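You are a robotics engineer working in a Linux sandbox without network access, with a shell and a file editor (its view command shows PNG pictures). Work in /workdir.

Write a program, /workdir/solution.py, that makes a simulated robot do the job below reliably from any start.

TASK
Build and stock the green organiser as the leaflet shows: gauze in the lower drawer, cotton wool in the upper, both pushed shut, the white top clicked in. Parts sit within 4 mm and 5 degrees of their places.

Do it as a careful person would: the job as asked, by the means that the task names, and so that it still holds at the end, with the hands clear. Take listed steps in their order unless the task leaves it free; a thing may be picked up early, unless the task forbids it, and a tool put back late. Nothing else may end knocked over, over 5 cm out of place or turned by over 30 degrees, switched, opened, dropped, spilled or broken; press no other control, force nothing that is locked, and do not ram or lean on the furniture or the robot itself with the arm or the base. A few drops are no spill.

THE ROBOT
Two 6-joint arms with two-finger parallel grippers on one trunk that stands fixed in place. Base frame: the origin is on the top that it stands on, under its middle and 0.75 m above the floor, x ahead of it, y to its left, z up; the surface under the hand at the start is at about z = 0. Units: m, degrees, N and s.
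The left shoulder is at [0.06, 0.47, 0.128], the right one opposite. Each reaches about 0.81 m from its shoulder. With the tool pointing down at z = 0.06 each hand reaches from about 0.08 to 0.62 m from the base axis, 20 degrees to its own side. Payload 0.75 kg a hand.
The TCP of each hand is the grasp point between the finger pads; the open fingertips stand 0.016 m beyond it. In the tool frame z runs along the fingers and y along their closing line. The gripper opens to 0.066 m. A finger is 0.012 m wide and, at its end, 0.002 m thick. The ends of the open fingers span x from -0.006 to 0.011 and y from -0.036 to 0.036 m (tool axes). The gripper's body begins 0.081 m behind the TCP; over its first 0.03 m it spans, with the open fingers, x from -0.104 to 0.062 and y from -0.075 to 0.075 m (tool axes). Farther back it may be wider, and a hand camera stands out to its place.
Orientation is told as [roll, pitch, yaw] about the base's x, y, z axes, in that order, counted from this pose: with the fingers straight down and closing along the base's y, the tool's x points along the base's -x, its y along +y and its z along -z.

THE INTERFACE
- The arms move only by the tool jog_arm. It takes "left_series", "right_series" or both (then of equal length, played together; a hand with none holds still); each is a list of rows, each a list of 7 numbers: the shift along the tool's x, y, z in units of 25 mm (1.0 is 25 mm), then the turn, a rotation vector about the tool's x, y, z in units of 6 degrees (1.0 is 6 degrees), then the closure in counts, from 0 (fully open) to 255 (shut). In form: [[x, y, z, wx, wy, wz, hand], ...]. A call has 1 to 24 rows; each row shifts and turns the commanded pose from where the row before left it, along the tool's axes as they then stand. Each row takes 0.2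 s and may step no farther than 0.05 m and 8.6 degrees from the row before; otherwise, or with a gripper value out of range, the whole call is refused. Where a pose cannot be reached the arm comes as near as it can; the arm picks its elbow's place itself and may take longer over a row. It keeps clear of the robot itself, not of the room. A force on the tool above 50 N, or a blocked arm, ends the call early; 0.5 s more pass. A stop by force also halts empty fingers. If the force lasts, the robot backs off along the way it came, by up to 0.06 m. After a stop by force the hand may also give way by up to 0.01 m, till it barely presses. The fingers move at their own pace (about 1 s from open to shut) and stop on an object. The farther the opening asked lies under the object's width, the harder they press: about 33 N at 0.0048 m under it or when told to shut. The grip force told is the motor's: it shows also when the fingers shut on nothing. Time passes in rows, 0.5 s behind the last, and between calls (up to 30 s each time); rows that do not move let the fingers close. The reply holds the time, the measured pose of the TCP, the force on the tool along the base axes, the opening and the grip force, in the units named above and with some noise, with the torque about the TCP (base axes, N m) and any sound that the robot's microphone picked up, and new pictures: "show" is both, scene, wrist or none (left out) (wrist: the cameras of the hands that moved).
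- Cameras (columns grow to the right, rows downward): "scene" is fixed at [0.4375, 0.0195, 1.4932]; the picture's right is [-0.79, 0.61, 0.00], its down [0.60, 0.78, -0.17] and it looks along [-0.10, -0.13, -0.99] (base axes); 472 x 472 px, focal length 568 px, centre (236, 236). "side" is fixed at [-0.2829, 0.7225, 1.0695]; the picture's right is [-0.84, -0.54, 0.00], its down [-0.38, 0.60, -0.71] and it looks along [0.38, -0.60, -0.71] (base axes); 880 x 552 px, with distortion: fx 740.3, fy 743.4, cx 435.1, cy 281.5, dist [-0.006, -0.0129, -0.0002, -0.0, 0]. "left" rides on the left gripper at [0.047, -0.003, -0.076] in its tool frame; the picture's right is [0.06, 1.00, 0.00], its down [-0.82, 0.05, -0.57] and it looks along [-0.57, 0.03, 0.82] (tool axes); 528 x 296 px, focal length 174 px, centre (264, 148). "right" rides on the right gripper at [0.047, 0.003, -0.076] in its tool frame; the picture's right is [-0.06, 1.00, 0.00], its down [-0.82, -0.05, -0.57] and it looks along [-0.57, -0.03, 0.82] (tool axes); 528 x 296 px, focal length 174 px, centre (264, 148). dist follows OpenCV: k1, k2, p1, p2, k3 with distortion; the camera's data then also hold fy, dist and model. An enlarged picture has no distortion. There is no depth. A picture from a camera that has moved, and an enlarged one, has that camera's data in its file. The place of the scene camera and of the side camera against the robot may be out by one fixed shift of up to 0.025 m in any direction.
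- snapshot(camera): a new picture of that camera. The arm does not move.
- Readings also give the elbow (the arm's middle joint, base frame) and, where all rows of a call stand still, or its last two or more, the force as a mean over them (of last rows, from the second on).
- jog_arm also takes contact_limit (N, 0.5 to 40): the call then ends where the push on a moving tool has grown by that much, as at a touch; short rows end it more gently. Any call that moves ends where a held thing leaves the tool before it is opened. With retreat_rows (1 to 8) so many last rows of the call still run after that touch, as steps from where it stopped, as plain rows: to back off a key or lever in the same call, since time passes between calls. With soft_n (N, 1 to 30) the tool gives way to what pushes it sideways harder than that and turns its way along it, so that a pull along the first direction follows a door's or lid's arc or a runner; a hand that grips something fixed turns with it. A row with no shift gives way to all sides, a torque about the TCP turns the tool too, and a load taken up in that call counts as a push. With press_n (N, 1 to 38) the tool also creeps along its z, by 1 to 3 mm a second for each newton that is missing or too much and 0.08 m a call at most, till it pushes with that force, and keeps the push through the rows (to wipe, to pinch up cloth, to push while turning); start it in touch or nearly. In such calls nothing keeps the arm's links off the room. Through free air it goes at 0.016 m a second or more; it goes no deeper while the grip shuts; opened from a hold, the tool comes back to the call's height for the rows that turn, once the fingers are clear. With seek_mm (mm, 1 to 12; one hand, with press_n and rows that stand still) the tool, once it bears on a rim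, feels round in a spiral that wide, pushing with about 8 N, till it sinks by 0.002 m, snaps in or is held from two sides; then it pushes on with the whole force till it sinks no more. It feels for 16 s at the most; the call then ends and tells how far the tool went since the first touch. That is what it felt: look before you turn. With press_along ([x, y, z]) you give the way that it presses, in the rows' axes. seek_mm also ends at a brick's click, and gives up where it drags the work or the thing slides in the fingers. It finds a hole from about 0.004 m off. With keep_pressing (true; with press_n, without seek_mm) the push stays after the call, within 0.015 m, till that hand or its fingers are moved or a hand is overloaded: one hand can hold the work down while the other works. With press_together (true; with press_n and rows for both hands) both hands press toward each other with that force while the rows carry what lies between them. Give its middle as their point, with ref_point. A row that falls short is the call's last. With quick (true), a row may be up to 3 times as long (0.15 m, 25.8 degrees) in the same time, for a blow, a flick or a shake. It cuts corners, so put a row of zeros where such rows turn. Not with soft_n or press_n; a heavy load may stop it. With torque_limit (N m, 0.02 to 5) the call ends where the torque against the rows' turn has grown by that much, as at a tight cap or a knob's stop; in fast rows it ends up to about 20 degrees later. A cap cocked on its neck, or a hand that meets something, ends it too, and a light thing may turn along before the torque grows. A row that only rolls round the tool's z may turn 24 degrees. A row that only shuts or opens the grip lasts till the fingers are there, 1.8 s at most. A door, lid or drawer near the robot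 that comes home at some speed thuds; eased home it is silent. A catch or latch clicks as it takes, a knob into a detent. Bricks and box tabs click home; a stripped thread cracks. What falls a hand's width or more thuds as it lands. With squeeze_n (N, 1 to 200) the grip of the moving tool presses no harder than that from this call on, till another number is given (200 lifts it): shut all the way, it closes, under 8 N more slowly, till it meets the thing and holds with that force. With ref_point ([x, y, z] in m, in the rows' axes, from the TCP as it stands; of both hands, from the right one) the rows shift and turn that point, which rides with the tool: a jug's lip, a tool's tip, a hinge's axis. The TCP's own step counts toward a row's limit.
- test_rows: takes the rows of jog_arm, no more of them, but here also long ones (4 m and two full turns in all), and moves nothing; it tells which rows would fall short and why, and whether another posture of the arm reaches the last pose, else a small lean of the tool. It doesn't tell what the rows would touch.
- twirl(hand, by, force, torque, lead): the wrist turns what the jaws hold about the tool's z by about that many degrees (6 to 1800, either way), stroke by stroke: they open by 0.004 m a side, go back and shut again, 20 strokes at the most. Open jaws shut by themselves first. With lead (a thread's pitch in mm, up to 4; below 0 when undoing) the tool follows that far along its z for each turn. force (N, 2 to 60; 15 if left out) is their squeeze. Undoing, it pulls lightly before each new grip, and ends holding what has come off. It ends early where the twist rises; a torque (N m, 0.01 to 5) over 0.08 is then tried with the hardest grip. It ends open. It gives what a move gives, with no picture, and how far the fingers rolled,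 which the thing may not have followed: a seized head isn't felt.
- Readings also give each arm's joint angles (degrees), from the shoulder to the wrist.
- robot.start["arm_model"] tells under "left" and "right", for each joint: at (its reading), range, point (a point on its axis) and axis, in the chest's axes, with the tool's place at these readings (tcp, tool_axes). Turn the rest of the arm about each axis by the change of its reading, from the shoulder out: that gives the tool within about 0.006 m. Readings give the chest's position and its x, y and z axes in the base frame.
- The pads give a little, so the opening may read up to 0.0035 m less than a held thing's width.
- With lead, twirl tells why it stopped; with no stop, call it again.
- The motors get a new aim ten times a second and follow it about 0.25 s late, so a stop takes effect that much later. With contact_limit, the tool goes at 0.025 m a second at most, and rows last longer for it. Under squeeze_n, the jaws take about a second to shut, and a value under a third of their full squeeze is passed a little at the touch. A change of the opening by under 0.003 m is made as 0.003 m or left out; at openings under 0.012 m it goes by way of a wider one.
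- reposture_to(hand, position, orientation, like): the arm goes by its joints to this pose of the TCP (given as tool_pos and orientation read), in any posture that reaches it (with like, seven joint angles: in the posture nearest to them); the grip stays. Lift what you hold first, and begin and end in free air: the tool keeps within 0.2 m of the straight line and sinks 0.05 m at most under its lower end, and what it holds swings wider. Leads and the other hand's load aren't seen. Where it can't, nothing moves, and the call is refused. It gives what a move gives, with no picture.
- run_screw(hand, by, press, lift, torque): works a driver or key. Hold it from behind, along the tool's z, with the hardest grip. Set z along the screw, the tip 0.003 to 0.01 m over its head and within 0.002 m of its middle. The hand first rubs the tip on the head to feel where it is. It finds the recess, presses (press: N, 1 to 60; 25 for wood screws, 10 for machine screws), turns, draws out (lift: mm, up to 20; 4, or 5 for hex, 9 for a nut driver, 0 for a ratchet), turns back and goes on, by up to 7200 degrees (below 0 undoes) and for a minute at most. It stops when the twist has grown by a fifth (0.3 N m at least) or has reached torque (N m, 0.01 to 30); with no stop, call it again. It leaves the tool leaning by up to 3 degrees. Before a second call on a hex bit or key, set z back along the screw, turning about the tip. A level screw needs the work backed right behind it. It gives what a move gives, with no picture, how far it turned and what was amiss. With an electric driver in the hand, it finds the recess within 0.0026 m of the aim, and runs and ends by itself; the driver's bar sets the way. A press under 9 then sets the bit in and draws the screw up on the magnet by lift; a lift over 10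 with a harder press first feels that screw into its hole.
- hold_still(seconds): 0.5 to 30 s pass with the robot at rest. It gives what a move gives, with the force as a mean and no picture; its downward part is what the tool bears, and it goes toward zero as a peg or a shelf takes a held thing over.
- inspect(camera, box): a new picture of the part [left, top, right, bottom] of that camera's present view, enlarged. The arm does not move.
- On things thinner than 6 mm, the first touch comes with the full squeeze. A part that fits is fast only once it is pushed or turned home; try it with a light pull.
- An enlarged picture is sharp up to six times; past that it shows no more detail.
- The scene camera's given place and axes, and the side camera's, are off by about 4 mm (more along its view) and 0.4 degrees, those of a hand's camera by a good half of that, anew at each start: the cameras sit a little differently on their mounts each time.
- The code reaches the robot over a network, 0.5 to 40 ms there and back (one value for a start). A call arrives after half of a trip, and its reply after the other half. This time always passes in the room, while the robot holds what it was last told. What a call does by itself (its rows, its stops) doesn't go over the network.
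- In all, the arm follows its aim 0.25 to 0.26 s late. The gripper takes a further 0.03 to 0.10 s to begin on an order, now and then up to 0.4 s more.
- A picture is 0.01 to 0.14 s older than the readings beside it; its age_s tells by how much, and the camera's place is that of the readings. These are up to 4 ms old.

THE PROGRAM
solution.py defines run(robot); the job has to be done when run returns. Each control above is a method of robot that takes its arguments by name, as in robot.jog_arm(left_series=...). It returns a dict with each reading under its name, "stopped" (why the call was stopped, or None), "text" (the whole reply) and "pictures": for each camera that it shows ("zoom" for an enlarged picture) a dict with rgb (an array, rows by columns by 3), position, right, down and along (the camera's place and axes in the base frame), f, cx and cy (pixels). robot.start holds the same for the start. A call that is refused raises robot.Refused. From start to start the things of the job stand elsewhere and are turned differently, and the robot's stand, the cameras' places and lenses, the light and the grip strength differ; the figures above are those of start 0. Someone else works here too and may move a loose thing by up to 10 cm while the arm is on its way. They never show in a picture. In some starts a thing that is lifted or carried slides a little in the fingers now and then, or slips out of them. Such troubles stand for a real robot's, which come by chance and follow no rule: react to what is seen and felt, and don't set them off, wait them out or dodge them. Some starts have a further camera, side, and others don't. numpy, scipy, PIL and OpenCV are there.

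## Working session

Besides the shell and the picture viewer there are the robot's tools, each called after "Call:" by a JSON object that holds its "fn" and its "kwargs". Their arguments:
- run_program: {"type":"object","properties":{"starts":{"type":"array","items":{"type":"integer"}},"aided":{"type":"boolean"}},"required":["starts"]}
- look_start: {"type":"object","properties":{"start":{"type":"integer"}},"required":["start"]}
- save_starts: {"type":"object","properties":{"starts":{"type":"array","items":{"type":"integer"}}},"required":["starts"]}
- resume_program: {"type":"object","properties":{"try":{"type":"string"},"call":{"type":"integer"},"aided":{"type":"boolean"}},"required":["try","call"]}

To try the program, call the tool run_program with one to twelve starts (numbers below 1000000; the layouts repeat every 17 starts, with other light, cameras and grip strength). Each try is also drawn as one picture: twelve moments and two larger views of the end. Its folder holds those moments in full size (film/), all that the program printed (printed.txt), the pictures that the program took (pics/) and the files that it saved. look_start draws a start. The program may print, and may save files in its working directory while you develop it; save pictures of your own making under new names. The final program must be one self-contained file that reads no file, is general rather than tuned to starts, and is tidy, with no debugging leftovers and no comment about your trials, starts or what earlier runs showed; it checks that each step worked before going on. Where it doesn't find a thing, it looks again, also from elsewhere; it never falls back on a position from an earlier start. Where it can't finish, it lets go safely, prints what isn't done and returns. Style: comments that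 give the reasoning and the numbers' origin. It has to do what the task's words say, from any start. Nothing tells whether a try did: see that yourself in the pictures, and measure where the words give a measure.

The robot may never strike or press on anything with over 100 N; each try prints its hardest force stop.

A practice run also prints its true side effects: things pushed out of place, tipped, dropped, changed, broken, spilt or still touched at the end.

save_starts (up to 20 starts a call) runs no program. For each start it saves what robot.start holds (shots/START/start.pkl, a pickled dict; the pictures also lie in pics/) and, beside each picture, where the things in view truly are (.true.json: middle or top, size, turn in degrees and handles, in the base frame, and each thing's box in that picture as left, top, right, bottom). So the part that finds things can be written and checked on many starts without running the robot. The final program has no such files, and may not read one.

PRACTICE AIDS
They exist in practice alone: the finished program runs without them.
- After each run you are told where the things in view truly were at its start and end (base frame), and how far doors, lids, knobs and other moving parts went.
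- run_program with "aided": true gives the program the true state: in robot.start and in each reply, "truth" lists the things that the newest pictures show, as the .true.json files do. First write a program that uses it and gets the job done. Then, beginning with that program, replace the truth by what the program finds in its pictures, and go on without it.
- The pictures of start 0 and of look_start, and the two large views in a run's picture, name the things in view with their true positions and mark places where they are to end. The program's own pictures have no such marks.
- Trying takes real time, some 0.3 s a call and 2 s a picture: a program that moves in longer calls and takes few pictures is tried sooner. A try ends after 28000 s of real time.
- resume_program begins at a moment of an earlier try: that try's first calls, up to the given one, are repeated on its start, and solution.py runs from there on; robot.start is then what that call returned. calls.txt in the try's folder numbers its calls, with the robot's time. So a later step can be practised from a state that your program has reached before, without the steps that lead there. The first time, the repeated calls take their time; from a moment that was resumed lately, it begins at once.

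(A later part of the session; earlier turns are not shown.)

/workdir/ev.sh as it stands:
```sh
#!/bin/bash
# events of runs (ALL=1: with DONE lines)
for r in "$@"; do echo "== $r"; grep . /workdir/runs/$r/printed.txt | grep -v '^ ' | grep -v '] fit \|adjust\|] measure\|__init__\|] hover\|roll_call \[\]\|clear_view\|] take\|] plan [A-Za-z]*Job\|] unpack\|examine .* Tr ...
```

Call:
{"fn": "run_program", "kwargs": {"starts": [218,219,220,225,226,227,228,229,230,231,232,233], "aided": true}}

```text
start 218: the program ran to its end; ended at 1115 s after 709 calls; force stops 0; side effects: none; picture: runs/039_start218/film.png
truly, at the start (base frame, m): green organiser shell middle [0.381, -0.144, 0.053], turned -92.0 degrees; tall long divider middle [0.336, -0.455, 0.043], turned -103.0 degrees; low long divider middle [0.281, -0.442, 0.032], turned -103.0 degrees; tall short divider middle [0.208, -0.496, 0.04], turned -103.0 degrees; low short divider middle [0.242, -0.358, 0.03], turned -103.0 degrees; low short divider middle [0.226, -0.427, 0.03], turned -103.0 degrees; surgical spirit bottle middle [0.224, -0.243, 0.058], turned 149.0 degrees; green drawer middle [0.314, 0.217, 0.03], turned -92.0 degrees; green drawer middle [0.187, 0.062, 0.028], turned -54.0 degrees; gauze pack middle [0.541, 0.093, 0.02], turned 134.0 degrees; folded cotton wool middle [0.522, 0.219, 0.022], turned 89.0 degrees; organiser top middle [0.425, -0.45, 0.017], turned -30.0 degrees; white plastic pouch middle [0.355, 0.361, 0.006]; binder clip middle [0.276, -0.567, 0.399], turned -12.0 degrees; binder clip jaw middle [0.274, -0.574, 0.407], turned to -0.0 degrees (shut 0.0, open 40.0); clear tape middle [0.352, 0.294, 0.009]
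truly, at the end (base frame, m): green organiser shell middle [0.384, -0.143, 0.053], turned -92.0 degrees; tall long divider middle [0.401, -0.19, 0.037], turned -92.0 degrees; low long divider middle [0.358, -0.189, 0.026], turned 88.0 degrees; tall short divider middle [0.431, -0.191, 0.035], turned -2.0 degrees; low short divider middle [0.332, -0.162, 0.024], turned -2.0 degrees; low short divider middle [0.329, -0.213, 0.024], turned -2.0 degrees; surgical spirit bottle middle [0.428, -0.231, 0.061], turned -125.0 degrees; green drawer middle [0.379, -0.065, 0.07], turned -92.0 degrees; green drawer middle [0.379, -0.065, 0.023], turned -92.0 degrees; gauze pack middle [0.386, -0.065, 0.016], turned 88.0 degrees; folded cotton wool middle [0.385, -0.063, 0.065], turned 88.0 degrees; organiser top middle [0.387, -0.065, 0.106], turned 87.0 degrees; binder clip middle [0.276, -0.567, 0.399], turned -12.0 degrees; binder clip jaw middle [0.274, -0.574, 0.407], turned to -0.0 degrees (shut 0.0, open 40.0); oil dropper bottle middle [0.403, -0.654, 0.43], turned -174.0 degrees; muscle gel tube middle [0.333, -0.651, 0.451], turned 178.0 degrees
truly, parts that move: binder clip jaw turns from 0 (shut) to 40 (open) degrees: -0 at the start, -0 to -0 on the way, -0 at the end; upper organiser drawer slides from 0 (shut) to 127 (open) mm: 0 at the start, 0 to 0 on the way, 0 at the end; lower organiser drawer slides from 0 (shut) to 127 (open) mm: 1.5 at the start, 1.5 to 1.5 on the way, 1.5 at the end

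start 219: the program ran to its end; ended at 1244 s after 740 calls; force stops 0; side effects: none; picture: runs/039_start219/film.png
truly, at the start (base frame, m): green organiser shell middle [0.386, -0.1, 0.051], turned -85.0 degrees; tall long divider middle [0.396, -0.393, 0.041], turned -86.0 degrees; low long divider middle [0.334, -0.398, 0.029], turned -86.0 degrees; tall short divider middle [0.278, -0.477, 0.038], turned -86.0 degrees; low short divider middle [0.268, -0.325, 0.027], turned -86.0 degrees; low short divider middle [0.273, -0.401, 0.027], turned -86.0 degrees; surgical spirit bottle middle [0.233, -0.343, 0.04], turned 13.0 degrees; green drawer middle [0.167, 0.205, 0.026], turned 148.0 degrees; green drawer middle [0.177, 0.023, 0.023], turned 85.0 degrees; gauze pack middle [0.537, 0.068, 0.011], turned -38.0 degrees; folded cotton wool middle [0.387, 0.096, 0.018], turned 144.0 degrees; organiser top middle [0.508, -0.366, 0.013], turned 14.0 degrees; white plastic pouch middle [0.293, 0.401, 0.001]; glue stick middle [0.308, -0.614, 0.432], turned -175.0 degrees; muscle gel tube middle [0.388, -0.607, 0.444], turned -175.0 degrees; oil dropper bottle middle [0.458, -0.601, 0.425], turned -167.0 degrees
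truly, at the end (base frame, m): green organiser shell middle [0.322, -0.133, 0.051], turned -84.0 degrees; tall long divider middle [0.347, -0.18, 0.035], turned 96.0 degrees; low long divider middle [0.301, -0.184, 0.023], turned 96.0 degrees; tall short divider middle [0.378, -0.177, 0.032], turned 6.0 degrees; low short divider middle [0.269, -0.16, 0.021], turned 6.0 degrees; low short divider middle [0.274, -0.214, 0.021], turned 6.0 degrees; surgical spirit bottle middle [0.384, -0.218, 0.06], turned 160.0 degrees; green drawer middle [0.305, -0.05, 0.07], turned -84.0 degrees; green drawer middle [0.305, -0.051, 0.02], turned -84.0 degrees; gauze pack middle [0.309, -0.052, 0.012], turned -87.0 degrees; folded cotton wool middle [0.315, -0.047, 0.065], turned -84.0 degrees; organiser top middle [0.313, -0.05, 0.108], turned 96.0 degrees; white plastic pouch middle [0.293, 0.401, 0.001]; upper organiser drawer middle [0.676, 0.18, 0.062], slid to 0.0 (shut 0.0, open 0.13); drawer board middle [0.333, 0.177, 0.0], turned -85.0 degrees
truly, parts that move: upper organiser drawer slides from 0 (shut) to 130 (open) mm: 0 at the start, 0 to 0 on the way, 0 at the end; lower organiser drawer slides from 0 (shut) to 130 (open) mm: 1.5 at the start, 1.5 to 1.5 on the way, 1.5 at the end; binder clip jaw turns from 0 (shut) to 40 (open) degrees: -0 at the start, -0 to -0 on the way, -0 at the end

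start 220: the program ran to its end; ended at 1285 s after 726 calls; force stops 0; side effects: none; picture: runs/039_start220/film.png
truly, at the start (base frame, m): green organiser shell middle [0.396, -0.084, 0.052], turned -94.0 degrees; tall long divider middle [0.333, -0.378, 0.041], turned -97.0 degrees; low long divider middle [0.271, -0.37, 0.029], turned -97.0 degrees; tall short divider middle [0.2, -0.438, 0.038], turned -97.0 degrees; low short divider middle [0.219, -0.284, 0.027], turned -97.0 degrees; low short divider middle [0.21, -0.36, 0.027], turned -97.0 degrees; surgical spirit bottle middle [0.098, -0.297, 0.057], turned 65.0 degrees; green drawer middle [0.24, 0.233, 0.025], turned 82.0 degrees; green drawer middle [0.208, 0.066, 0.024], turned -32.0 degrees; gauze pack middle [0.368, 0.106, 0.014], turned -70.0 degrees; folded cotton wool middle [0.514, 0.205, 0.017], turned 66.0 degrees; organiser top middle [0.44, -0.489, 0.013], turned 26.0 degrees; binder clip middle [0.25, -0.502, 0.392], turned -14.0 degrees; binder clip jaw middle [0.248, -0.509, 0.401], turned to -0.0 degrees (shut 0.0, open 40.0); muscle gel tube middle [0.304, -0.588, 0.441], turned 176.0 degrees; glue stick middle [0.224, -0.582, 0.43], turned 176.0 degrees
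truly, at the end (base frame, m): green organiser shell middle [0.397, -0.081, 0.052], turned -94.0 degrees; tall long divider middle [0.414, -0.133, 0.035], turned -94.0 degrees; low long divider middle [0.367, -0.13, 0.022], turned -94.0 degrees; tall short divider middle [0.446, -0.135, 0.032], turned -4.0 degrees; low short divider middle [0.339, -0.1, 0.02], turned 176.0 degrees; low short divider middle [0.335, -0.156, 0.02], turned -4.0 degrees; surgical spirit bottle middle [0.445, -0.18, 0.06], turned -166.0 degrees; green drawer middle [0.394, 0.003, 0.071], turned -94.0 degrees; green drawer middle [0.394, 0.003, 0.02], turned -94.0 degrees; gauze pack middle [0.402, 0.006, 0.012], turned 86.0 degrees; folded cotton wool middle [0.405, 0.004, 0.065], turned 86.0 degrees; organiser top middle [0.403, 0.004, 0.11], turned 86.0 degrees; divider board middle [0.338, -0.379, 0.006], turned -97.0 degrees
truly, parts that move: binder clip jaw turns from 0 (shut) to 40 (open) degrees: -0 at the start, -0 to -0 on the way, -0 at the end; upper organiser drawer slides from 0 (shut) to 125 (open) mm: -0 at the start, -0 to -0 on the way, -0 at the end; lower organiser drawer slides from 0 (shut) to 125 (open) mm: 1.4 at the start, 1.4 to 1.4 on the way, 1.4 at the end

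start 225: the program ran to its end; ended at 1083 s after 661 calls; force stops 0; side effects: none; picture: runs/039_start225/film.png
truly, at the start (base frame, m): green organiser shell middle [0.36, -0.057, 0.05], turned -86.0 degrees; tall long divider middle [0.326, -0.351, 0.041], turned -86.0 degrees; low long divider middle [0.271, -0.355, 0.029], turned -86.0 degrees; tall short divider middle [0.22, -0.426, 0.038], turned -86.0 degrees; low short divider middle [0.21, -0.288, 0.028], turned -86.0 degrees; low short divider middle [0.215, -0.357, 0.028], turned -86.0 degrees; surgical spirit bottle middle [0.457, -0.243, 0.063], turned 3.0 degrees; green drawer middle [0.316, 0.279, 0.028], turned -93.0 degrees; green drawer middle [0.134, 0.017, 0.019], turned -22.0 degrees; gauze pack middle [0.494, 0.292, 0.018], turned 74.0 degrees; folded cotton wool middle [0.338, 0.153, 0.02], turned 163.0 degrees; organiser top middle [0.438, -0.367, 0.015], turned 78.0 degrees; drawer board middle [0.385, 0.218, 0.003], turned -93.0 degrees; binder clip middle [0.275, -0.498, 0.396], turned -10.0 degrees; binder clip jaw middle [0.273, -0.505, 0.404], turned to -0.0 degrees (shut 0.0, open 40.0); divider board middle [0.331, -0.351, 0.009], turned -86.0 degrees
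truly, at the end (base frame, m): green organiser shell middle [0.373, -0.055, 0.05], turned -90.0 degrees; tall long divider middle [0.391, -0.101, 0.035], turned -90.0 degrees; low long divider middle [0.349, -0.099, 0.024], turned -90.0 degrees; tall short divider middle [0.42, -0.101, 0.032], turned 1.0 degrees; low short divider middle [0.322, -0.075, 0.022], turned 0.0 degrees; low short divider middle [0.323, -0.124, 0.022], turned 1.0 degrees; surgical spirit bottle middle [0.42, -0.138, 0.058], turned 63.0 degrees; green drawer middle [0.365, 0.022, 0.067], turned -90.0 degrees; green drawer middle [0.365, 0.021, 0.022], turned -90.0 degrees; gauze pack middle [0.371, 0.021, 0.015], turned 90.0 degrees; folded cotton wool middle [0.374, 0.021, 0.062], turned -90.0 degrees; organiser top middle [0.373, 0.021, 0.102], turned -90.0 degrees; white plastic pouch middle [0.324, 0.432, 0.005]; clear tape middle [0.323, 0.365, 0.008]; drawer board middle [0.385, 0.218, 0.003], turned -93.0 degrees; binder clip middle [0.275, -0.498, 0.396], turned -10.0 degrees
truly, parts that move: binder clip jaw turns from 0 (shut) to 40 (open) degrees: -0 at the start, -0 to -0 on the way, -0 at the end; upper organiser drawer slides from 0 (shut) to 122 (open) mm: -0 at the start, -0 to -0 on the way, -0 at the end; lower organiser drawer slides from 0 (shut) to 122 (open) mm: 1.4 at the start, 1.4 to 1.4 on the way, 1.4 at the end

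start 226: the program ran to its end; ended at 1193 s after 782 calls; force stops 0; side effects: none; picture: runs/039_start226/film.png
truly, at the start (base frame, m): green organiser shell middle [0.432, -0.032, 0.043], turned -77.0 degrees; tall long divider middle [0.389, -0.321, 0.034], turned -77.0 degrees; low long divider middle [0.335, -0.334, 0.023], turned -77.0 degrees; tall short divider middle [0.295, -0.414, 0.031], turned -77.0 degrees; low short divider middle [0.263, -0.277, 0.021], turned -77.0 degrees; low short divider middle [0.279, -0.345, 0.021], turned -77.0 degrees; surgical spirit bottle middle [0.56, 0.076, 0.049], turned 80.0 degrees; green drawer middle [0.256, 0.239, 0.021], turned 49.0 degrees; green drawer middle [0.206, -0.031, 0.012], turned 30.0 degrees; gauze pack middle [0.456, 0.198, 0.011], turned 75.0 degrees; folded cotton wool middle [0.473, 0.374, 0.013], turned -156.0 degrees; organiser top middle [0.539, -0.392, 0.008], turned 16.0 degrees; binder clip middle [0.353, -0.449, 0.389], turned -4.0 degrees; binder clip jaw middle [0.352, -0.456, 0.398], turned to -0.0 degrees (shut 0.0, open 40.0); drawer board middle [0.39, 0.26, -0.004], turned -81.0 degrees; divider board middle [0.394, -0.32, 0.002], turned -77.0 degrees
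truly, at the end (base frame, m): green organiser shell middle [0.438, -0.024, 0.043], turned -79.0 degrees; tall long divider middle [0.466, -0.066, 0.028], turned 101.0 degrees; low long divider middle [0.424, -0.074, 0.017], turned 101.0 degrees; tall short divider middle [0.495, -0.06, 0.025], turned 11.0 degrees; low short divider middle [0.392, -0.054, 0.015], turned 11.0 degrees; low short divider middle [0.403, -0.104, 0.015], turned 11.0 degrees; surgical spirit bottle middle [0.503, -0.098, 0.051], turned -101.0 degrees; green drawer middle [0.415, 0.05, 0.061], turned -79.0 degrees; green drawer middle [0.416, 0.049, 0.015], turned -79.0 degrees; gauze pack middle [0.423, 0.051, 0.008], turned 101.0 degrees; folded cotton wool middle [0.426, 0.053, 0.056], turned -78.0 degrees; organiser top middle [0.424, 0.051, 0.098], turned 101.0 degrees; binder clip middle [0.353, -0.449, 0.389], turned -4.0 degrees; binder clip jaw middle [0.352, -0.456, 0.398], turned to -0.0 degrees (shut 0.0, open 40.0); drawer board middle [0.39, 0.26, -0.004], turned -81.0 degrees; clear tape middle [0.309, 0.415, 0.001]
truly, parts that move: binder clip jaw turns from 0 (shut) to 40 (open) degrees: -0 at the start, -0 to -0 on the way, -0 at the end; upper organiser drawer slides from 0 (shut) to 128 (open) mm: 0 at the start, 0 to 0 on the way, 0 at the end; lower organiser drawer slides from 0 (shut) to 128 (open) mm: 1.5 at the start, 1.5 to 1.5 on the way, 1.5 at the end

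start 227: the program ran to its end; ended at 1193 s after 727 calls; force stops 0; side effects: none; picture: runs/039_start227/film.png
truly, at the start (base frame, m): green organiser shell middle [0.402, -0.008, 0.047], turned -85.0 degrees; tall long divider middle [0.389, -0.319, 0.037], turned -91.0 degrees; low long divider middle [0.329, -0.318, 0.025], turned -91.0 degrees; tall short divider middle [0.268, -0.39, 0.034], turned -91.0 degrees; low short divider middle [0.27, -0.24, 0.023], turned -91.0 degrees; low short divider middle [0.269, -0.314, 0.023], turned -91.0 degrees; surgical spirit bottle middle [0.526, -0.091, 0.052], turned 155.0 degrees; green drawer middle [0.226, 0.316, 0.022], turned -85.0 degrees; green drawer middle [0.324, 0.201, 0.022], turned -90.0 degrees; gauze pack middle [0.231, 0.047, 0.002], turned 5.0 degrees; folded cotton wool middle [0.449, 0.307, 0.014], turned -3.0 degrees; organiser top middle [0.488, -0.375, 0.009], turned 171.0 degrees; binder clip middle [0.327, -0.444, 0.389], turned -5.0 degrees; divider board middle [0.395, -0.319, 0.003], turned -91.0 degrees; drawer board middle [0.311, 0.263, -0.004], turned -85.0 degrees; muscle gel tube middle [0.394, -0.521, 0.436], turned -175.0 degrees
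truly, at the end (base frame, m): green organiser shell middle [0.403, -0.011, 0.047], turned -84.0 degrees; tall long divider middle [0.428, -0.059, 0.031], turned 96.0 degrees; low long divider middle [0.382, -0.062, 0.019], turned 96.0 degrees; tall short divider middle [0.459, -0.055, 0.028], turned 6.0 degrees; low short divider middle [0.352, -0.039, 0.017], turned -174.0 degrees; low short divider middle [0.356, -0.092, 0.017], turned -174.0 degrees; surgical spirit bottle middle [0.463, -0.096, 0.055], turned 144.0 degrees; green drawer middle [0.386, 0.07, 0.065], turned -84.0 degrees; green drawer middle [0.386, 0.07, 0.016], turned -84.0 degrees; gauze pack middle [0.391, 0.072, 0.008], turned -85.0 degrees; folded cotton wool middle [0.39, 0.069, 0.06], turned -84.0 degrees; organiser top middle [0.395, 0.071, 0.103], turned -84.0 degrees; drawer board middle [0.311, 0.263, -0.004], turned -85.0 degrees; upper organiser drawer middle [0.673, 0.269, 0.058], slid to 0.0 (shut 0.0, open 0.129); desk organiser middle [0.683, 0.189, 0.046], turned -85.0 degrees; lower organiser drawer middle [0.672, 0.269, 0.008], slid to 0.0015 (shut 0.0, open 0.129)
truly, parts that move: upper organiser drawer slides from 0 (shut) to 129 (open) mm: 0 at the start, 0 to 0 on the way, 0 at the end; lower organiser drawer slides from 0 (shut) to 129 (open) mm: 1.5 at the start, 1.5 to 1.5 on the way, 1.5 at the end

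start 228: the program ran to its end; ended at 1316 s after 777 calls; force stops 0; side effects: none; picture: runs/039_start228/film.png
truly, at the start (base frame, m): green organiser shell middle [0.41, -0.037, 0.048], turned -95.0 degrees; tall long divider middle [0.362, -0.339, 0.039], turned -91.0 degrees; low long divider middle [0.306, -0.338, 0.027], turned -91.0 degrees; tall short divider middle [0.247, -0.407, 0.036], turned -91.0 degrees; low short divider middle [0.249, -0.265, 0.026], turned -91.0 degrees; low short divider middle [0.248, -0.335, 0.026], turned -91.0 degrees; surgical spirit bottle middle [0.129, -0.292, 0.054], turned -48.0 degrees; green drawer middle [0.327, 0.305, 0.025], turned -92.0 degrees; green drawer middle [0.268, 0.187, 0.025], turned -94.0 degrees; gauze pack middle [0.245, -0.025, 0.007], turned 21.0 degrees; folded cotton wool middle [0.52, 0.297, 0.016], turned 140.0 degrees; organiser top middle [0.464, -0.438, 0.013], turned -172.0 degrees; binder clip middle [0.28, -0.47, 0.394], turned -9.0 degrees; binder clip jaw middle [0.279, -0.478, 0.403], turned to -0.0 degrees (shut 0.0, open 40.0); glue stick middle [0.26, -0.553, 0.433], turned -179.0 degrees; muscle gel tube middle [0.34, -0.552, 0.441], turned -179.0 degrees
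truly, at the end (base frame, m): green organiser shell middle [0.42, -0.041, 0.048], turned -98.0 degrees; tall long divider middle [0.432, -0.09, 0.033], turned 82.0 degrees; low long divider middle [0.389, -0.084, 0.022], turned 82.0 degrees; tall short divider middle [0.462, -0.094, 0.03], turned -7.0 degrees; low short divider middle [0.366, -0.055, 0.02], turned -8.0 degrees; low short divider middle [0.359, -0.106, 0.02], turned 172.0 degrees; surgical spirit bottle middle [0.456, -0.132, 0.057], turned 82.0 degrees; green drawer middle [0.422, 0.036, 0.066], turned -98.0 degrees; green drawer middle [0.422, 0.037, 0.019], turned -98.0 degrees; gauze pack middle [0.428, 0.035, 0.012], turned 83.0 degrees; folded cotton wool middle [0.431, 0.038, 0.061], turned 83.0 degrees; organiser top middle [0.43, 0.036, 0.102], turned -97.0 degrees; white plastic pouch middle [0.318, 0.46, 0.002]; drawer board middle [0.346, 0.243, 0.0], turned -94.0 degrees; divider board middle [0.326, -0.339, 0.007], turned -91.0 degrees; upper organiser drawer middle [0.684, 0.208, 0.06], slid to 0.0 (shut 0.0, open 0.123)
truly, parts that move: binder clip jaw turns from 0 (shut) to 40 (open) degrees: -0 at the start, -0 to -0 on the way, -0 at the end; upper organiser drawer slides from 0 (shut) to 123 (open) mm: 0 at the start, 0 to 0 on the way, 0 at the end; lower organiser drawer slides from 0 (shut) to 123 (open) mm: 1.4 at the start, 1.4 to 1.4 on the way, 1.4 at the end

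start 229: the program ran to its end; ended at 1054 s after 695 calls; force stops 0; side effects: none; picture: runs/039_start229/film.png
truly, at the start (base frame, m): green organiser shell middle [0.397, -0.074, 0.043], turned -90.0 degrees; tall long divider middle [0.324, -0.339, 0.034], turned -98.0 degrees; low long divider middle [0.268, -0.331, 0.024], turned -98.0 degrees; tall short divider middle [0.204, -0.389, 0.033], turned -98.0 degrees; low short divider middle [0.223, -0.253, 0.022], turned -98.0 degrees; low short divider middle [0.214, -0.321, 0.022], turned -98.0 degrees; surgical spirit bottle middle [0.373, -0.294, 0.057], turned 154.0 degrees; green drawer middle [0.263, 0.293, 0.02], turned 91.0 degrees; green drawer middle [0.153, 0.106, 0.018], turned -166.0 degrees; gauze pack middle [0.442, 0.167, 0.011], turned 92.0 degrees; folded cotton wool middle [0.514, 0.25, 0.013], turned -69.0 degrees; organiser top middle [0.413, -0.475, 0.007], turned -101.0 degrees; binder clip middle [0.279, -0.501, 0.39], turned -10.0 degrees; white plastic pouch middle [0.332, 0.429, -0.002]; binder clip jaw middle [0.277, -0.508, 0.399], turned to -0.0 degrees (shut 0.0, open 40.0); clear tape middle [0.331, 0.362, 0.001]
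truly, at the end (base frame, m): green organiser shell middle [0.398, -0.072, 0.043], turned -89.0 degrees; tall long divider middle [0.418, -0.116, 0.028], turned -89.0 degrees; low long divider middle [0.375, -0.117, 0.017], turned -89.0 degrees; tall short divider middle [0.446, -0.116, 0.025], turned 1.0 degrees; low short divider middle [0.349, -0.093, 0.015], turned -178.0 degrees; low short divider middle [0.35, -0.143, 0.015], turned 2.0 degrees; surgical spirit bottle middle [0.447, -0.155, 0.05], turned 134.0 degrees; green drawer middle [0.388, 0.003, 0.06], turned -89.0 degrees; green drawer middle [0.388, 0.003, 0.014], turned -89.0 degrees; gauze pack middle [0.394, 0.003, 0.008], turned 91.0 degrees; folded cotton wool middle [0.399, 0.004, 0.055], turned -89.0 degrees; organiser top middle [0.396, 0.003, 0.094], turned -89.0 degrees; white plastic pouch middle [0.332, 0.429, -0.002]; clear tape middle [0.331, 0.362, 0.001]
truly, parts that move: binder clip jaw turns from 0 (shut) to 40 (open) degrees: -0 at the start, -0 to -0 on the way, -0 at the end; upper organiser drawer slides from 0 (shut) to 123 (open) mm: 0 at the start, 0 to 0 on the way, 0 at the end; lower organiser drawer slides from 0 (shut) to 123 (open) mm: 1.4 at the start, 1.4 to 1.4 on the way, 1.4 at the end

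start 230: the program ran to its end; ended at 1190 s after 700 calls; force stops 0; side effects: none; picture: runs/039_start230/film.png
truly, at the start (base frame, m): green organiser shell middle [0.398, -0.109, 0.052], turned -99.0 degrees; tall long divider middle [0.325, -0.39, 0.043], turned -87.0 degrees; low long divider middle [0.269, -0.393, 0.031], turned -87.0 degrees; tall short divider middle [0.215, -0.466, 0.04], turned -87.0 degrees; low short divider middle [0.207, -0.324, 0.029], turned -87.0 degrees; low short divider middle [0.211, -0.395, 0.029], turned -87.0 degrees; surgical spirit bottle middle [0.59, 0.078, 0.058], turned 104.0 degrees; green drawer middle [0.346, 0.23, 0.029], turned -157.0 degrees; green drawer middle [0.153, -0.007, 0.02], turned 157.0 degrees; gauze pack middle [0.5, 0.16, 0.019], turned 76.0 degrees; folded cotton wool middle [0.547, 0.272, 0.021], turned -167.0 degrees; organiser top middle [0.417, -0.479, 0.017], turned -12.0 degrees; binder clip middle [0.257, -0.506, 0.397], turned -15.0 degrees; drawer board middle [0.391, 0.19, 0.004], turned -99.0 degrees; divider board middle [0.331, -0.39, 0.011], turned -87.0 degrees; glue stick middle [0.229, -0.587, 0.438], turned 175.0 degrees
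truly, at the end (base frame, m): green organiser shell middle [0.396, -0.108, 0.052], turned -98.0 degrees; tall long divider middle [0.409, -0.157, 0.037], turned -98.0 degrees; low long divider middle [0.365, -0.151, 0.025], turned -98.0 degrees; tall short divider middle [0.438, -0.161, 0.034], turned -8.0 degrees; low short divider middle [0.342, -0.122, 0.024], turned -8.0 degrees; low short divider middle [0.335, -0.173, 0.024], turned -9.0 degrees; surgical spirit bottle middle [0.433, -0.199, 0.06], turned 130.0 degrees; green drawer middle [0.399, -0.029, 0.07], turned -98.0 degrees; green drawer middle [0.399, -0.03, 0.023], turned -98.0 degrees; gauze pack middle [0.403, -0.029, 0.016], turned 81.0 degrees; folded cotton wool middle [0.406, -0.03, 0.065], turned -98.0 degrees; organiser top middle [0.407, -0.031, 0.106], turned 82.0 degrees; clear tape middle [0.383, 0.349, 0.009]; white plastic pouch middle [0.39, 0.415, 0.006]; drawer board middle [0.391, 0.19, 0.004], turned -99.0 degrees; upper organiser drawer middle [0.729, 0.131, 0.066], slid to 0.0 (shut 0.0, open 0.129)
truly, parts that move: upper organiser drawer slides from 0 (shut) to 129 (open) mm: 0 at the start, 0 to 0 on the way, 0 at the end; lower organiser drawer slides from 0 (shut) to 129 (open) mm: 1.5 at the start, 1.5 to 1.5 on the way, 1.5 at the end

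start 231: the program ran to its end; ended at 1274 s after 798 calls; force stops 0; side effects: none; picture: runs/039_start231/film.png
truly, at the start (base frame, m): green organiser shell middle [0.372, -0.062, 0.048], turned -87.0 degrees; tall long divider middle [0.396, -0.393, 0.039], turned -75.0 degrees; low long divider middle [0.343, -0.408, 0.027], turned -75.0 degrees; tall short divider middle [0.307, -0.487, 0.036], turned -75.0 degrees; low short divider middle [0.271, -0.355, 0.026], turned -75.0 degrees; low short divider middle [0.289, -0.421, 0.026], turned -75.0 degrees; surgical spirit bottle middle [0.501, -0.043, 0.053], turned -103.0 degrees; green drawer middle [0.259, 0.255, 0.026], turned -85.0 degrees; green drawer middle [0.211, 0.094, 0.026], turned 9.0 degrees; gauze pack middle [0.416, 0.158, 0.017], turned 14.0 degrees; folded cotton wool middle [0.52, 0.256, 0.017], turned -147.0 degrees; organiser top middle [0.488, -0.397, 0.014], turned 15.0 degrees; drawer board middle [0.343, 0.199, 0.002], turned -85.0 degrees; divider board middle [0.401, -0.392, 0.008], turned -75.0 degrees; glue stick middle [0.311, -0.597, 0.437], turned -175.0 degrees; clear tape middle [0.29, 0.35, 0.006]
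truly, at the end (base frame, m): green organiser shell middle [0.379, -0.061, 0.048], turned -90.0 degrees; tall long divider middle [0.398, -0.106, 0.033], turned 90.0 degrees; low long divider middle [0.356, -0.106, 0.022], turned 90.0 degrees; tall short divider middle [0.426, -0.106, 0.03], turned 0.0 degrees; low short divider middle [0.329, -0.082, 0.02], turned 1.0 degrees; low short divider middle [0.33, -0.131, 0.02], turned 0.0 degrees; surgical spirit bottle middle [0.427, -0.144, 0.056], turned -135.0 degrees; green drawer middle [0.371, 0.014, 0.065], turned -90.0 degrees; green drawer middle [0.371, 0.014, 0.02], turned -90.0 degrees; gauze pack middle [0.377, 0.013, 0.013], turned 90.0 degrees; folded cotton wool middle [0.383, 0.014, 0.06], turned -89.0 degrees; organiser top middle [0.379, 0.014, 0.1], turned 90.0 degrees; drawer board middle [0.343, 0.199, 0.002], turned -85.0 degrees; clear tape middle [0.29, 0.35, 0.006]; white plastic pouch middle [0.284, 0.417, 0.003]; upper organiser drawer middle [0.67, 0.2, 0.063], slid to 0.0 (shut 0.0, open 0.128)
truly, parts that move: upper organiser drawer slides from 0 (shut) to 128 (open) mm: 0 at the start, 0 to 0 on the way, 0 at the end; lower organiser drawer slides from 0 (shut) to 128 (open) mm: 1.5 at the start, 1.5 to 1.5 on the way, 1.5 at the end

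start 232: the program ran to its end; ended at 1248 s after 762 calls; force stops 0; side effects: none; picture: runs/039_start232/film.png
truly, at the start (base frame, m): green organiser shell middle [0.402, -0.09, 0.056], turned -93.0 degrees; tall long divider middle [0.329, -0.369, 0.046], turned -94.0 degrees; low long divider middle [0.267, -0.365, 0.033], turned -94.0 degrees; tall short divider middle [0.2, -0.436, 0.042], turned -94.0 degrees; low short divider middle [0.21, -0.283, 0.031], turned -94.0 degrees; low short divider middle [0.205, -0.359, 0.031], turned -94.0 degrees; surgical spirit bottle middle [0.477, -0.271, 0.071], turned -85.0 degrees; green drawer middle [0.283, 0.257, 0.03], turned -97.0 degrees; green drawer middle [0.269, 0.141, 0.03], turned -97.0 degrees; gauze pack middle [0.499, 0.121, 0.019], turned 12.0 degrees; folded cotton wool middle [0.529, 0.273, 0.021], turned -2.0 degrees; organiser top middle [0.449, -0.407, 0.018], turned 31.0 degrees; divider board middle [0.333, -0.369, 0.011], turned -94.0 degrees; binder clip middle [0.268, -0.512, 0.398], turned -13.0 degrees; drawer board middle [0.354, 0.189, 0.004], turned -97.0 degrees; muscle gel tube middle [0.324, -0.597, 0.449], turned 177.0 degrees
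truly, at the end (base frame, m): green organiser shell middle [0.421, -0.086, 0.056], turned -97.0 degrees; tall long divider middle [0.435, -0.138, 0.039], turned -97.0 degrees; low long divider middle [0.388, -0.133, 0.027], turned -97.0 degrees; tall short divider middle [0.467, -0.142, 0.036], turned -8.0 degrees; low short divider middle [0.363, -0.102, 0.025], turned 172.0 degrees; low short divider middle [0.356, -0.156, 0.025], turned -7.0 degrees; surgical spirit bottle middle [0.464, -0.185, 0.065], turned -45.0 degrees; green drawer middle [0.423, -0.001, 0.075], turned -97.0 degrees; green drawer middle [0.423, -0.001, 0.024], turned -97.0 degrees; gauze pack middle [0.43, -0.003, 0.017], turned 82.0 degrees; folded cotton wool middle [0.428, 0.0, 0.069], turned 82.0 degrees; organiser top middle [0.432, -0.003, 0.113], turned 82.0 degrees; clear tape middle [0.352, 0.349, 0.008]; white plastic pouch middle [0.356, 0.415, 0.006]; drawer board middle [0.354, 0.189, 0.004], turned -97.0 degrees; upper organiser drawer middle [0.708, 0.143, 0.062], slid to -0.0 (shut 0.0, open 0.121)
truly, parts that move: upper organiser drawer slides from 0 (shut) to 121 (open) mm: -0 at the start, -0 to -0 on the way, -0 at the end; lower organiser drawer slides from 0 (shut) to 121 (open) mm: 1.4 at the start, 1.4 to 1.4 on the way, 1.4 at the end

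start 233: the program ran to its end; ended at 1252 s after 745 calls; force stops 0; side effects: none; picture: runs/039_start233/film.png
truly, at the start (base frame, m): green organiser shell middle [0.408, -0.106, 0.049], turned -104.0 degrees; tall long divider middle [0.346, -0.375, 0.04], turned -97.0 degrees; low long divider middle [0.292, -0.368, 0.029], turned -97.0 degrees; tall short divider middle [0.228, -0.428, 0.037], turned -97.0 degrees; low short divider middle [0.245, -0.292, 0.027], turned -97.0 degrees; low short divider middle [0.237, -0.359, 0.027], turned -97.0 degrees; surgical spirit bottle middle [0.196, -0.024, 0.054], turned -29.0 degrees; green drawer middle [0.282, 0.255, 0.027], turned -94.0 degrees; green drawer middle [0.171, 0.136, 0.026], turned 80.0 degrees; gauze pack middle [0.525, 0.095, 0.016], turned 127.0 degrees; folded cotton wool middle [0.529, 0.26, 0.019], turned 60.0 degrees; organiser top middle [0.054, -0.22, 0.006], turned 174.0 degrees; binder clip middle [0.26, -0.51, 0.396], turned -13.0 degrees; binder clip jaw middle [0.258, -0.517, 0.405], turned to -0.0 degrees (shut 0.0, open 40.0); divider board middle [0.352, -0.376, 0.009], turned -97.0 degrees; drawer board middle [0.355, 0.185, 0.002], turned -94.0 degrees
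truly, at the end (base frame, m): green organiser shell middle [0.405, -0.106, 0.049], turned -102.0 degrees; tall long divider middle [0.415, -0.154, 0.034], turned -102.0 degrees; low long divider middle [0.373, -0.144, 0.023], turned -102.0 degrees; tall short divider middle [0.442, -0.16, 0.031], turned 167.0 degrees; low short divider middle [0.353, -0.115, 0.021], turned -12.0 degrees; low short divider middle [0.342, -0.163, 0.021], turned -12.0 degrees; surgical spirit bottle middle [0.434, -0.197, 0.057], turned 71.0 degrees; green drawer middle [0.414, -0.031, 0.066], turned -102.0 degrees; green drawer middle [0.413, -0.03, 0.021], turned -102.0 degrees; gauze pack middle [0.42, -0.031, 0.014], turned 78.0 degrees; folded cotton wool middle [0.423, -0.032, 0.061], turned 78.0 degrees; organiser top middle [0.421, -0.032, 0.101], turned -102.0 degrees; white plastic pouch middle [0.355, 0.416, 0.004]; clear tape middle [0.351, 0.349, 0.007]; drawer board middle [0.355, 0.185, 0.002], turned -94.0 degrees; binder clip middle [0.26, -0.51, 0.396], turned -13.0 degrees
truly, parts that move: binder clip jaw turns from 0 (shut) to 40 (open) degrees: -0 at the start, -0 to -0 on the way, -0 at the end; upper organiser drawer slides from 0 (shut) to 124 (open) mm: -0 at the start, -0 to -0 on the way, -0 at the end; lower organiser drawer slides from 0 (shut) to 124 (open) mm: 1.4 at the start, 1.4 to 1.4 on the way, 1.4 at the end
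```

```bash
cd /workdir; W=200 ./ev.sh $(ls runs | grep '^039_') | grep -v '^$' | grep -v get_bearings | grep -v '\] end$'
```

```text
== 039_start218
[1304s c440] SOUND heard: thud
[1506s c536] STOPPED stopped in row 1 (left hand): the held thing left the tool; the commanded pose is now the measured one
cotton wool: the left arm was stopped in row 1 (left hand): the held thing left the tool; the commanded pose is now the measured one
[1927s c698] SOUND heard: snap
The organiser is built and stocked.
[1950s c708] VERDICT tld(0,-1,1;0) lld(0,0,1;0) lsd(0,0,1;0) lsd(0,-1,1;0) tsd(0,-1,1;0) gd(1,0,1;0) gd(1,0,1;0) gau(0,1,2;0) fol(-2,0,2;0) spi(0,-2,1) ot(0,0,1;-1)
== 039_start219
[637s c177] plan SetAside bottle right cost [0.94]
[647s c179] plan SetAside bottle right cost [0.94]
[665s c190] STOPPED stopped in row 5 (right hand): the held thing left the tool; the commanded pose is now the measured one
bottle: the right arm was stopped in row 5 (right hand): the held thing left the tool; the commanded pose is now the measured one
[679s c194] plan SetAside bottle right cost [1.74]
[723s c215] do DONE SetAside bottle 86.0s
[1012s c349] plan SetAside bottle right cost [0.01]
[1028s c351] plan SetAside bottle right cost [0.01]
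[1065s c371] do DONE SetAside bottle 53.6s
[1275s c449] plan SetAside gauze right cost [6.36]
[1275s c449] plan ShiftShell shell right cost [2.03]
[1291s c451] plan ShiftShell shell right cost [2.03]
[1333s c471] do DONE ShiftShell shell 58.3s
[2013s c730] SOUND heard: snap
The organiser is built and stocked.
[2034s c739] VERDICT tld(0,-1,1;0) lld(-1,0,1;0) lsd(-1,-1,1;0) lsd(-1,-1,1;0) tsd(0,-1,1;0) gd(0,0,1;0) gd(-1,0,1;0) gau(1,-3,2;-3) fol(-3,3,2;0) spi(0,0,1) ot(0,0,1;0)
== 039_start220
[2259s c716] SOUND heard: snap
The organiser is built and stocked.
[2279s c725] VERDICT tld(0,-1,1;0) lld(0,0,1;0) lsd(0,-1,1;0) lsd(1,-1,1;0) tsd(0,-1,1;0) gd(1,-1,1;0) gd(1,-1,1;0) gau(-2,0,2;0) fol(0,4,3;0) spi(2,1,1) ot(0,0,2;0)
== 039_start225
[1840s c651] SOUND heard: snap
The organiser is built and stocked.
[1857s c660] VERDICT tld(1,-1,1;0) lld(-1,0,1;0) lsd(0,-1,1;0) lsd(-1,0,1;1) tsd(1,-1,1;1) gd(0,-1,1;0) gd(-1,-1,0;0) gau(0,-1,1;0) fol(0,2,1;0) spi(-1,-1,1) ot(0,0,1;0)
== 039_start226
[1429s c501] plan SetAside bottle left cost [0.53]
[1434s c503] plan SetAside bottle left cost [0.53]
[1465s c519] do DONE SetAside bottle 35.9s
[2081s c771] SOUND heard: snap
The organiser is built and stocked.
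[2104s c781] VERDICT tld(1,0,1;0) lld(0,1,1;0) lsd(0,0,1;0) lsd(1,1,1;0) tsd(0,0,1;0) gd(1,0,1;0) gd(0,-1,2;0) gau(1,1,2;0) fol(-1,4,2;1) spi(0,1,1) ot(1,1,3;0)
== 039_start227
[1111s c332] plan SetAside upper drawer left cost [0.75]
[1122s c334] plan SetAside upper drawer left cost [0.73]
[1160s c352] do DONE SetAside upper drawer 49.0s
[1177s c352] plan SetAside gauze right cost [3.02]
[1192s c354] plan SetAside gauze right cost [3.0]
[1226s c371] do DONE SetAside gauze 48.8s
[2042s c718] SOUND heard: snap
The organiser is built and stocked.
[2061s c726] VERDICT tld(1,-1,1;0) lld(-1,-1,1;0) lsd(0,1,1;0) lsd(0,-1,1;0) tsd(1,-1,1;0) gd(0,0,1;0) gd(0,0,1;0) gau(-1,-2,2;-1) fol(1,-3,2;0) spi(0,-1,1) ot(0,1,1;0)
== 039_start228
[513s c79] plan ShiftRack tall long divider right cost [1.98]
[526s c81] plan ShiftRack tall long divider right cost [1.98]
[565s c100] do DONE ShiftRack tall long divider 52.4s
[1223s c366] plan SetAside gauze right cost [0.81]
[1243s c368] plan SetAside gauze right cost [0.81]
[1272s c386] do DONE SetAside gauze 48.8s
[2006s c678] plan SetAside top right cost [8.96]
[2031s c680] plan SetAside top right cost [9.24]
[2078s c702] do DONE SetAside top 72.4s
[2197s c768] SOUND heard: snap
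The organiser is built and stocked.
[2210s c776] VERDICT tld(1,-1,1;0) lld(1,-1,1;0) lsd(1,0,1;0) lsd(1,0,1;0) tsd(0,0,1;1) gd(0,-1,1;0) gd(1,-1,1;0) gau(1,-1,2;1) fol(-2,1,1;1) spi(0,-1,1) ot(0,-1,1;1)
== 039_start229
[1836s c684] SOUND heard: snap
The organiser is built and stocked.
[1860s c694] VERDICT tld(-1,0,1;0) lld(0,0,1;0) lsd(0,0,1;1) lsd(0,0,1;1) tsd(0,0,1;0) gd(0,-1,1;0) gd(0,-1,1;0) gau(1,-1,1;0) fol(0,4,2;0) spi(1,0,1) ot(1,-1,0;0)
== 039_start230
[2005s c690] SOUND heard: snap
The organiser is built and stocked.
[2025s c699] VERDICT tld(0,0,1;0) lld(0,0,1;0) lsd(0,0,1;0) lsd(0,0,1;-1) tsd(0,0,1;0) gd(1,0,1;0) gd(0,0,0;0) gau(-1,-3,1;-1) fol(0,0,1;0) spi(-1,0,1) ot(1,0,0;0)
== 039_start231
[2239s c788] SOUND heard: snap
The organiser is built and stocked.
[2260s c797] VERDICT tld(0,0,1;0) lld(0,0,1;0) lsd(1,0,1;1) lsd(0,1,1;0) tsd(0,-1,1;0) gd(1,-1,1;0) gd(1,-1,1;0) gau(2,-1,1;0) fol(1,5,2;1) spi(0,0,1) ot(1,0,0;0)
== 039_start232
lower drawer: the shell has moved
[2147s c753] SOUND heard: snap
The organiser is built and stocked.
[2162s c761] VERDICT tld(0,-1,1;0) lld(1,-1,1;0) lsd(0,0,1;-1) lsd(0,-1,1;0) tsd(0,0,1;-1) gd(-1,0,1;0) gd(-1,0,1;0) gau(0,0,1;-1) fol(-2,-2,2;-1) spi(1,2,1) ot(0,1,1;-1)
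== 039_start233
[535s c85] plan ShiftRack tall long divider right cost [1.54]
[556s c87] plan ShiftRack tall long divider right cost [1.54]
[589s c103] do DONE ShiftRack tall long divider 54.6s
[1039s c315] STOPPED stopped in row 3 (right hand): the held thing left the tool; the commanded pose is now the measured one
tall short divider: the right arm was stopped in row 3 (right hand): the held thing left the tool; the commanded pose is now the measured one
[1183s c374] plan SetAside bottle right cost [0.0]
[1198s c376] plan SetAside bottle right cost [0.0]
[1231s c393] do DONE SetAside bottle 47.6s
[2080s c735] SOUND heard: snap
The organiser is built and stocked.
[2100s c744] VERDICT tld(0,1,1;0) lld(-1,0,1;0) lsd(-1,1,1;0) lsd(-1,0,1;0) tsd(0,0,1;-1) gd(0,-1,1;0) gd(0,1,1;0) gau(-1,0,2;0) fol(-1,4,2;0) spi(0,0,1) ot(0,0,1;0)
```

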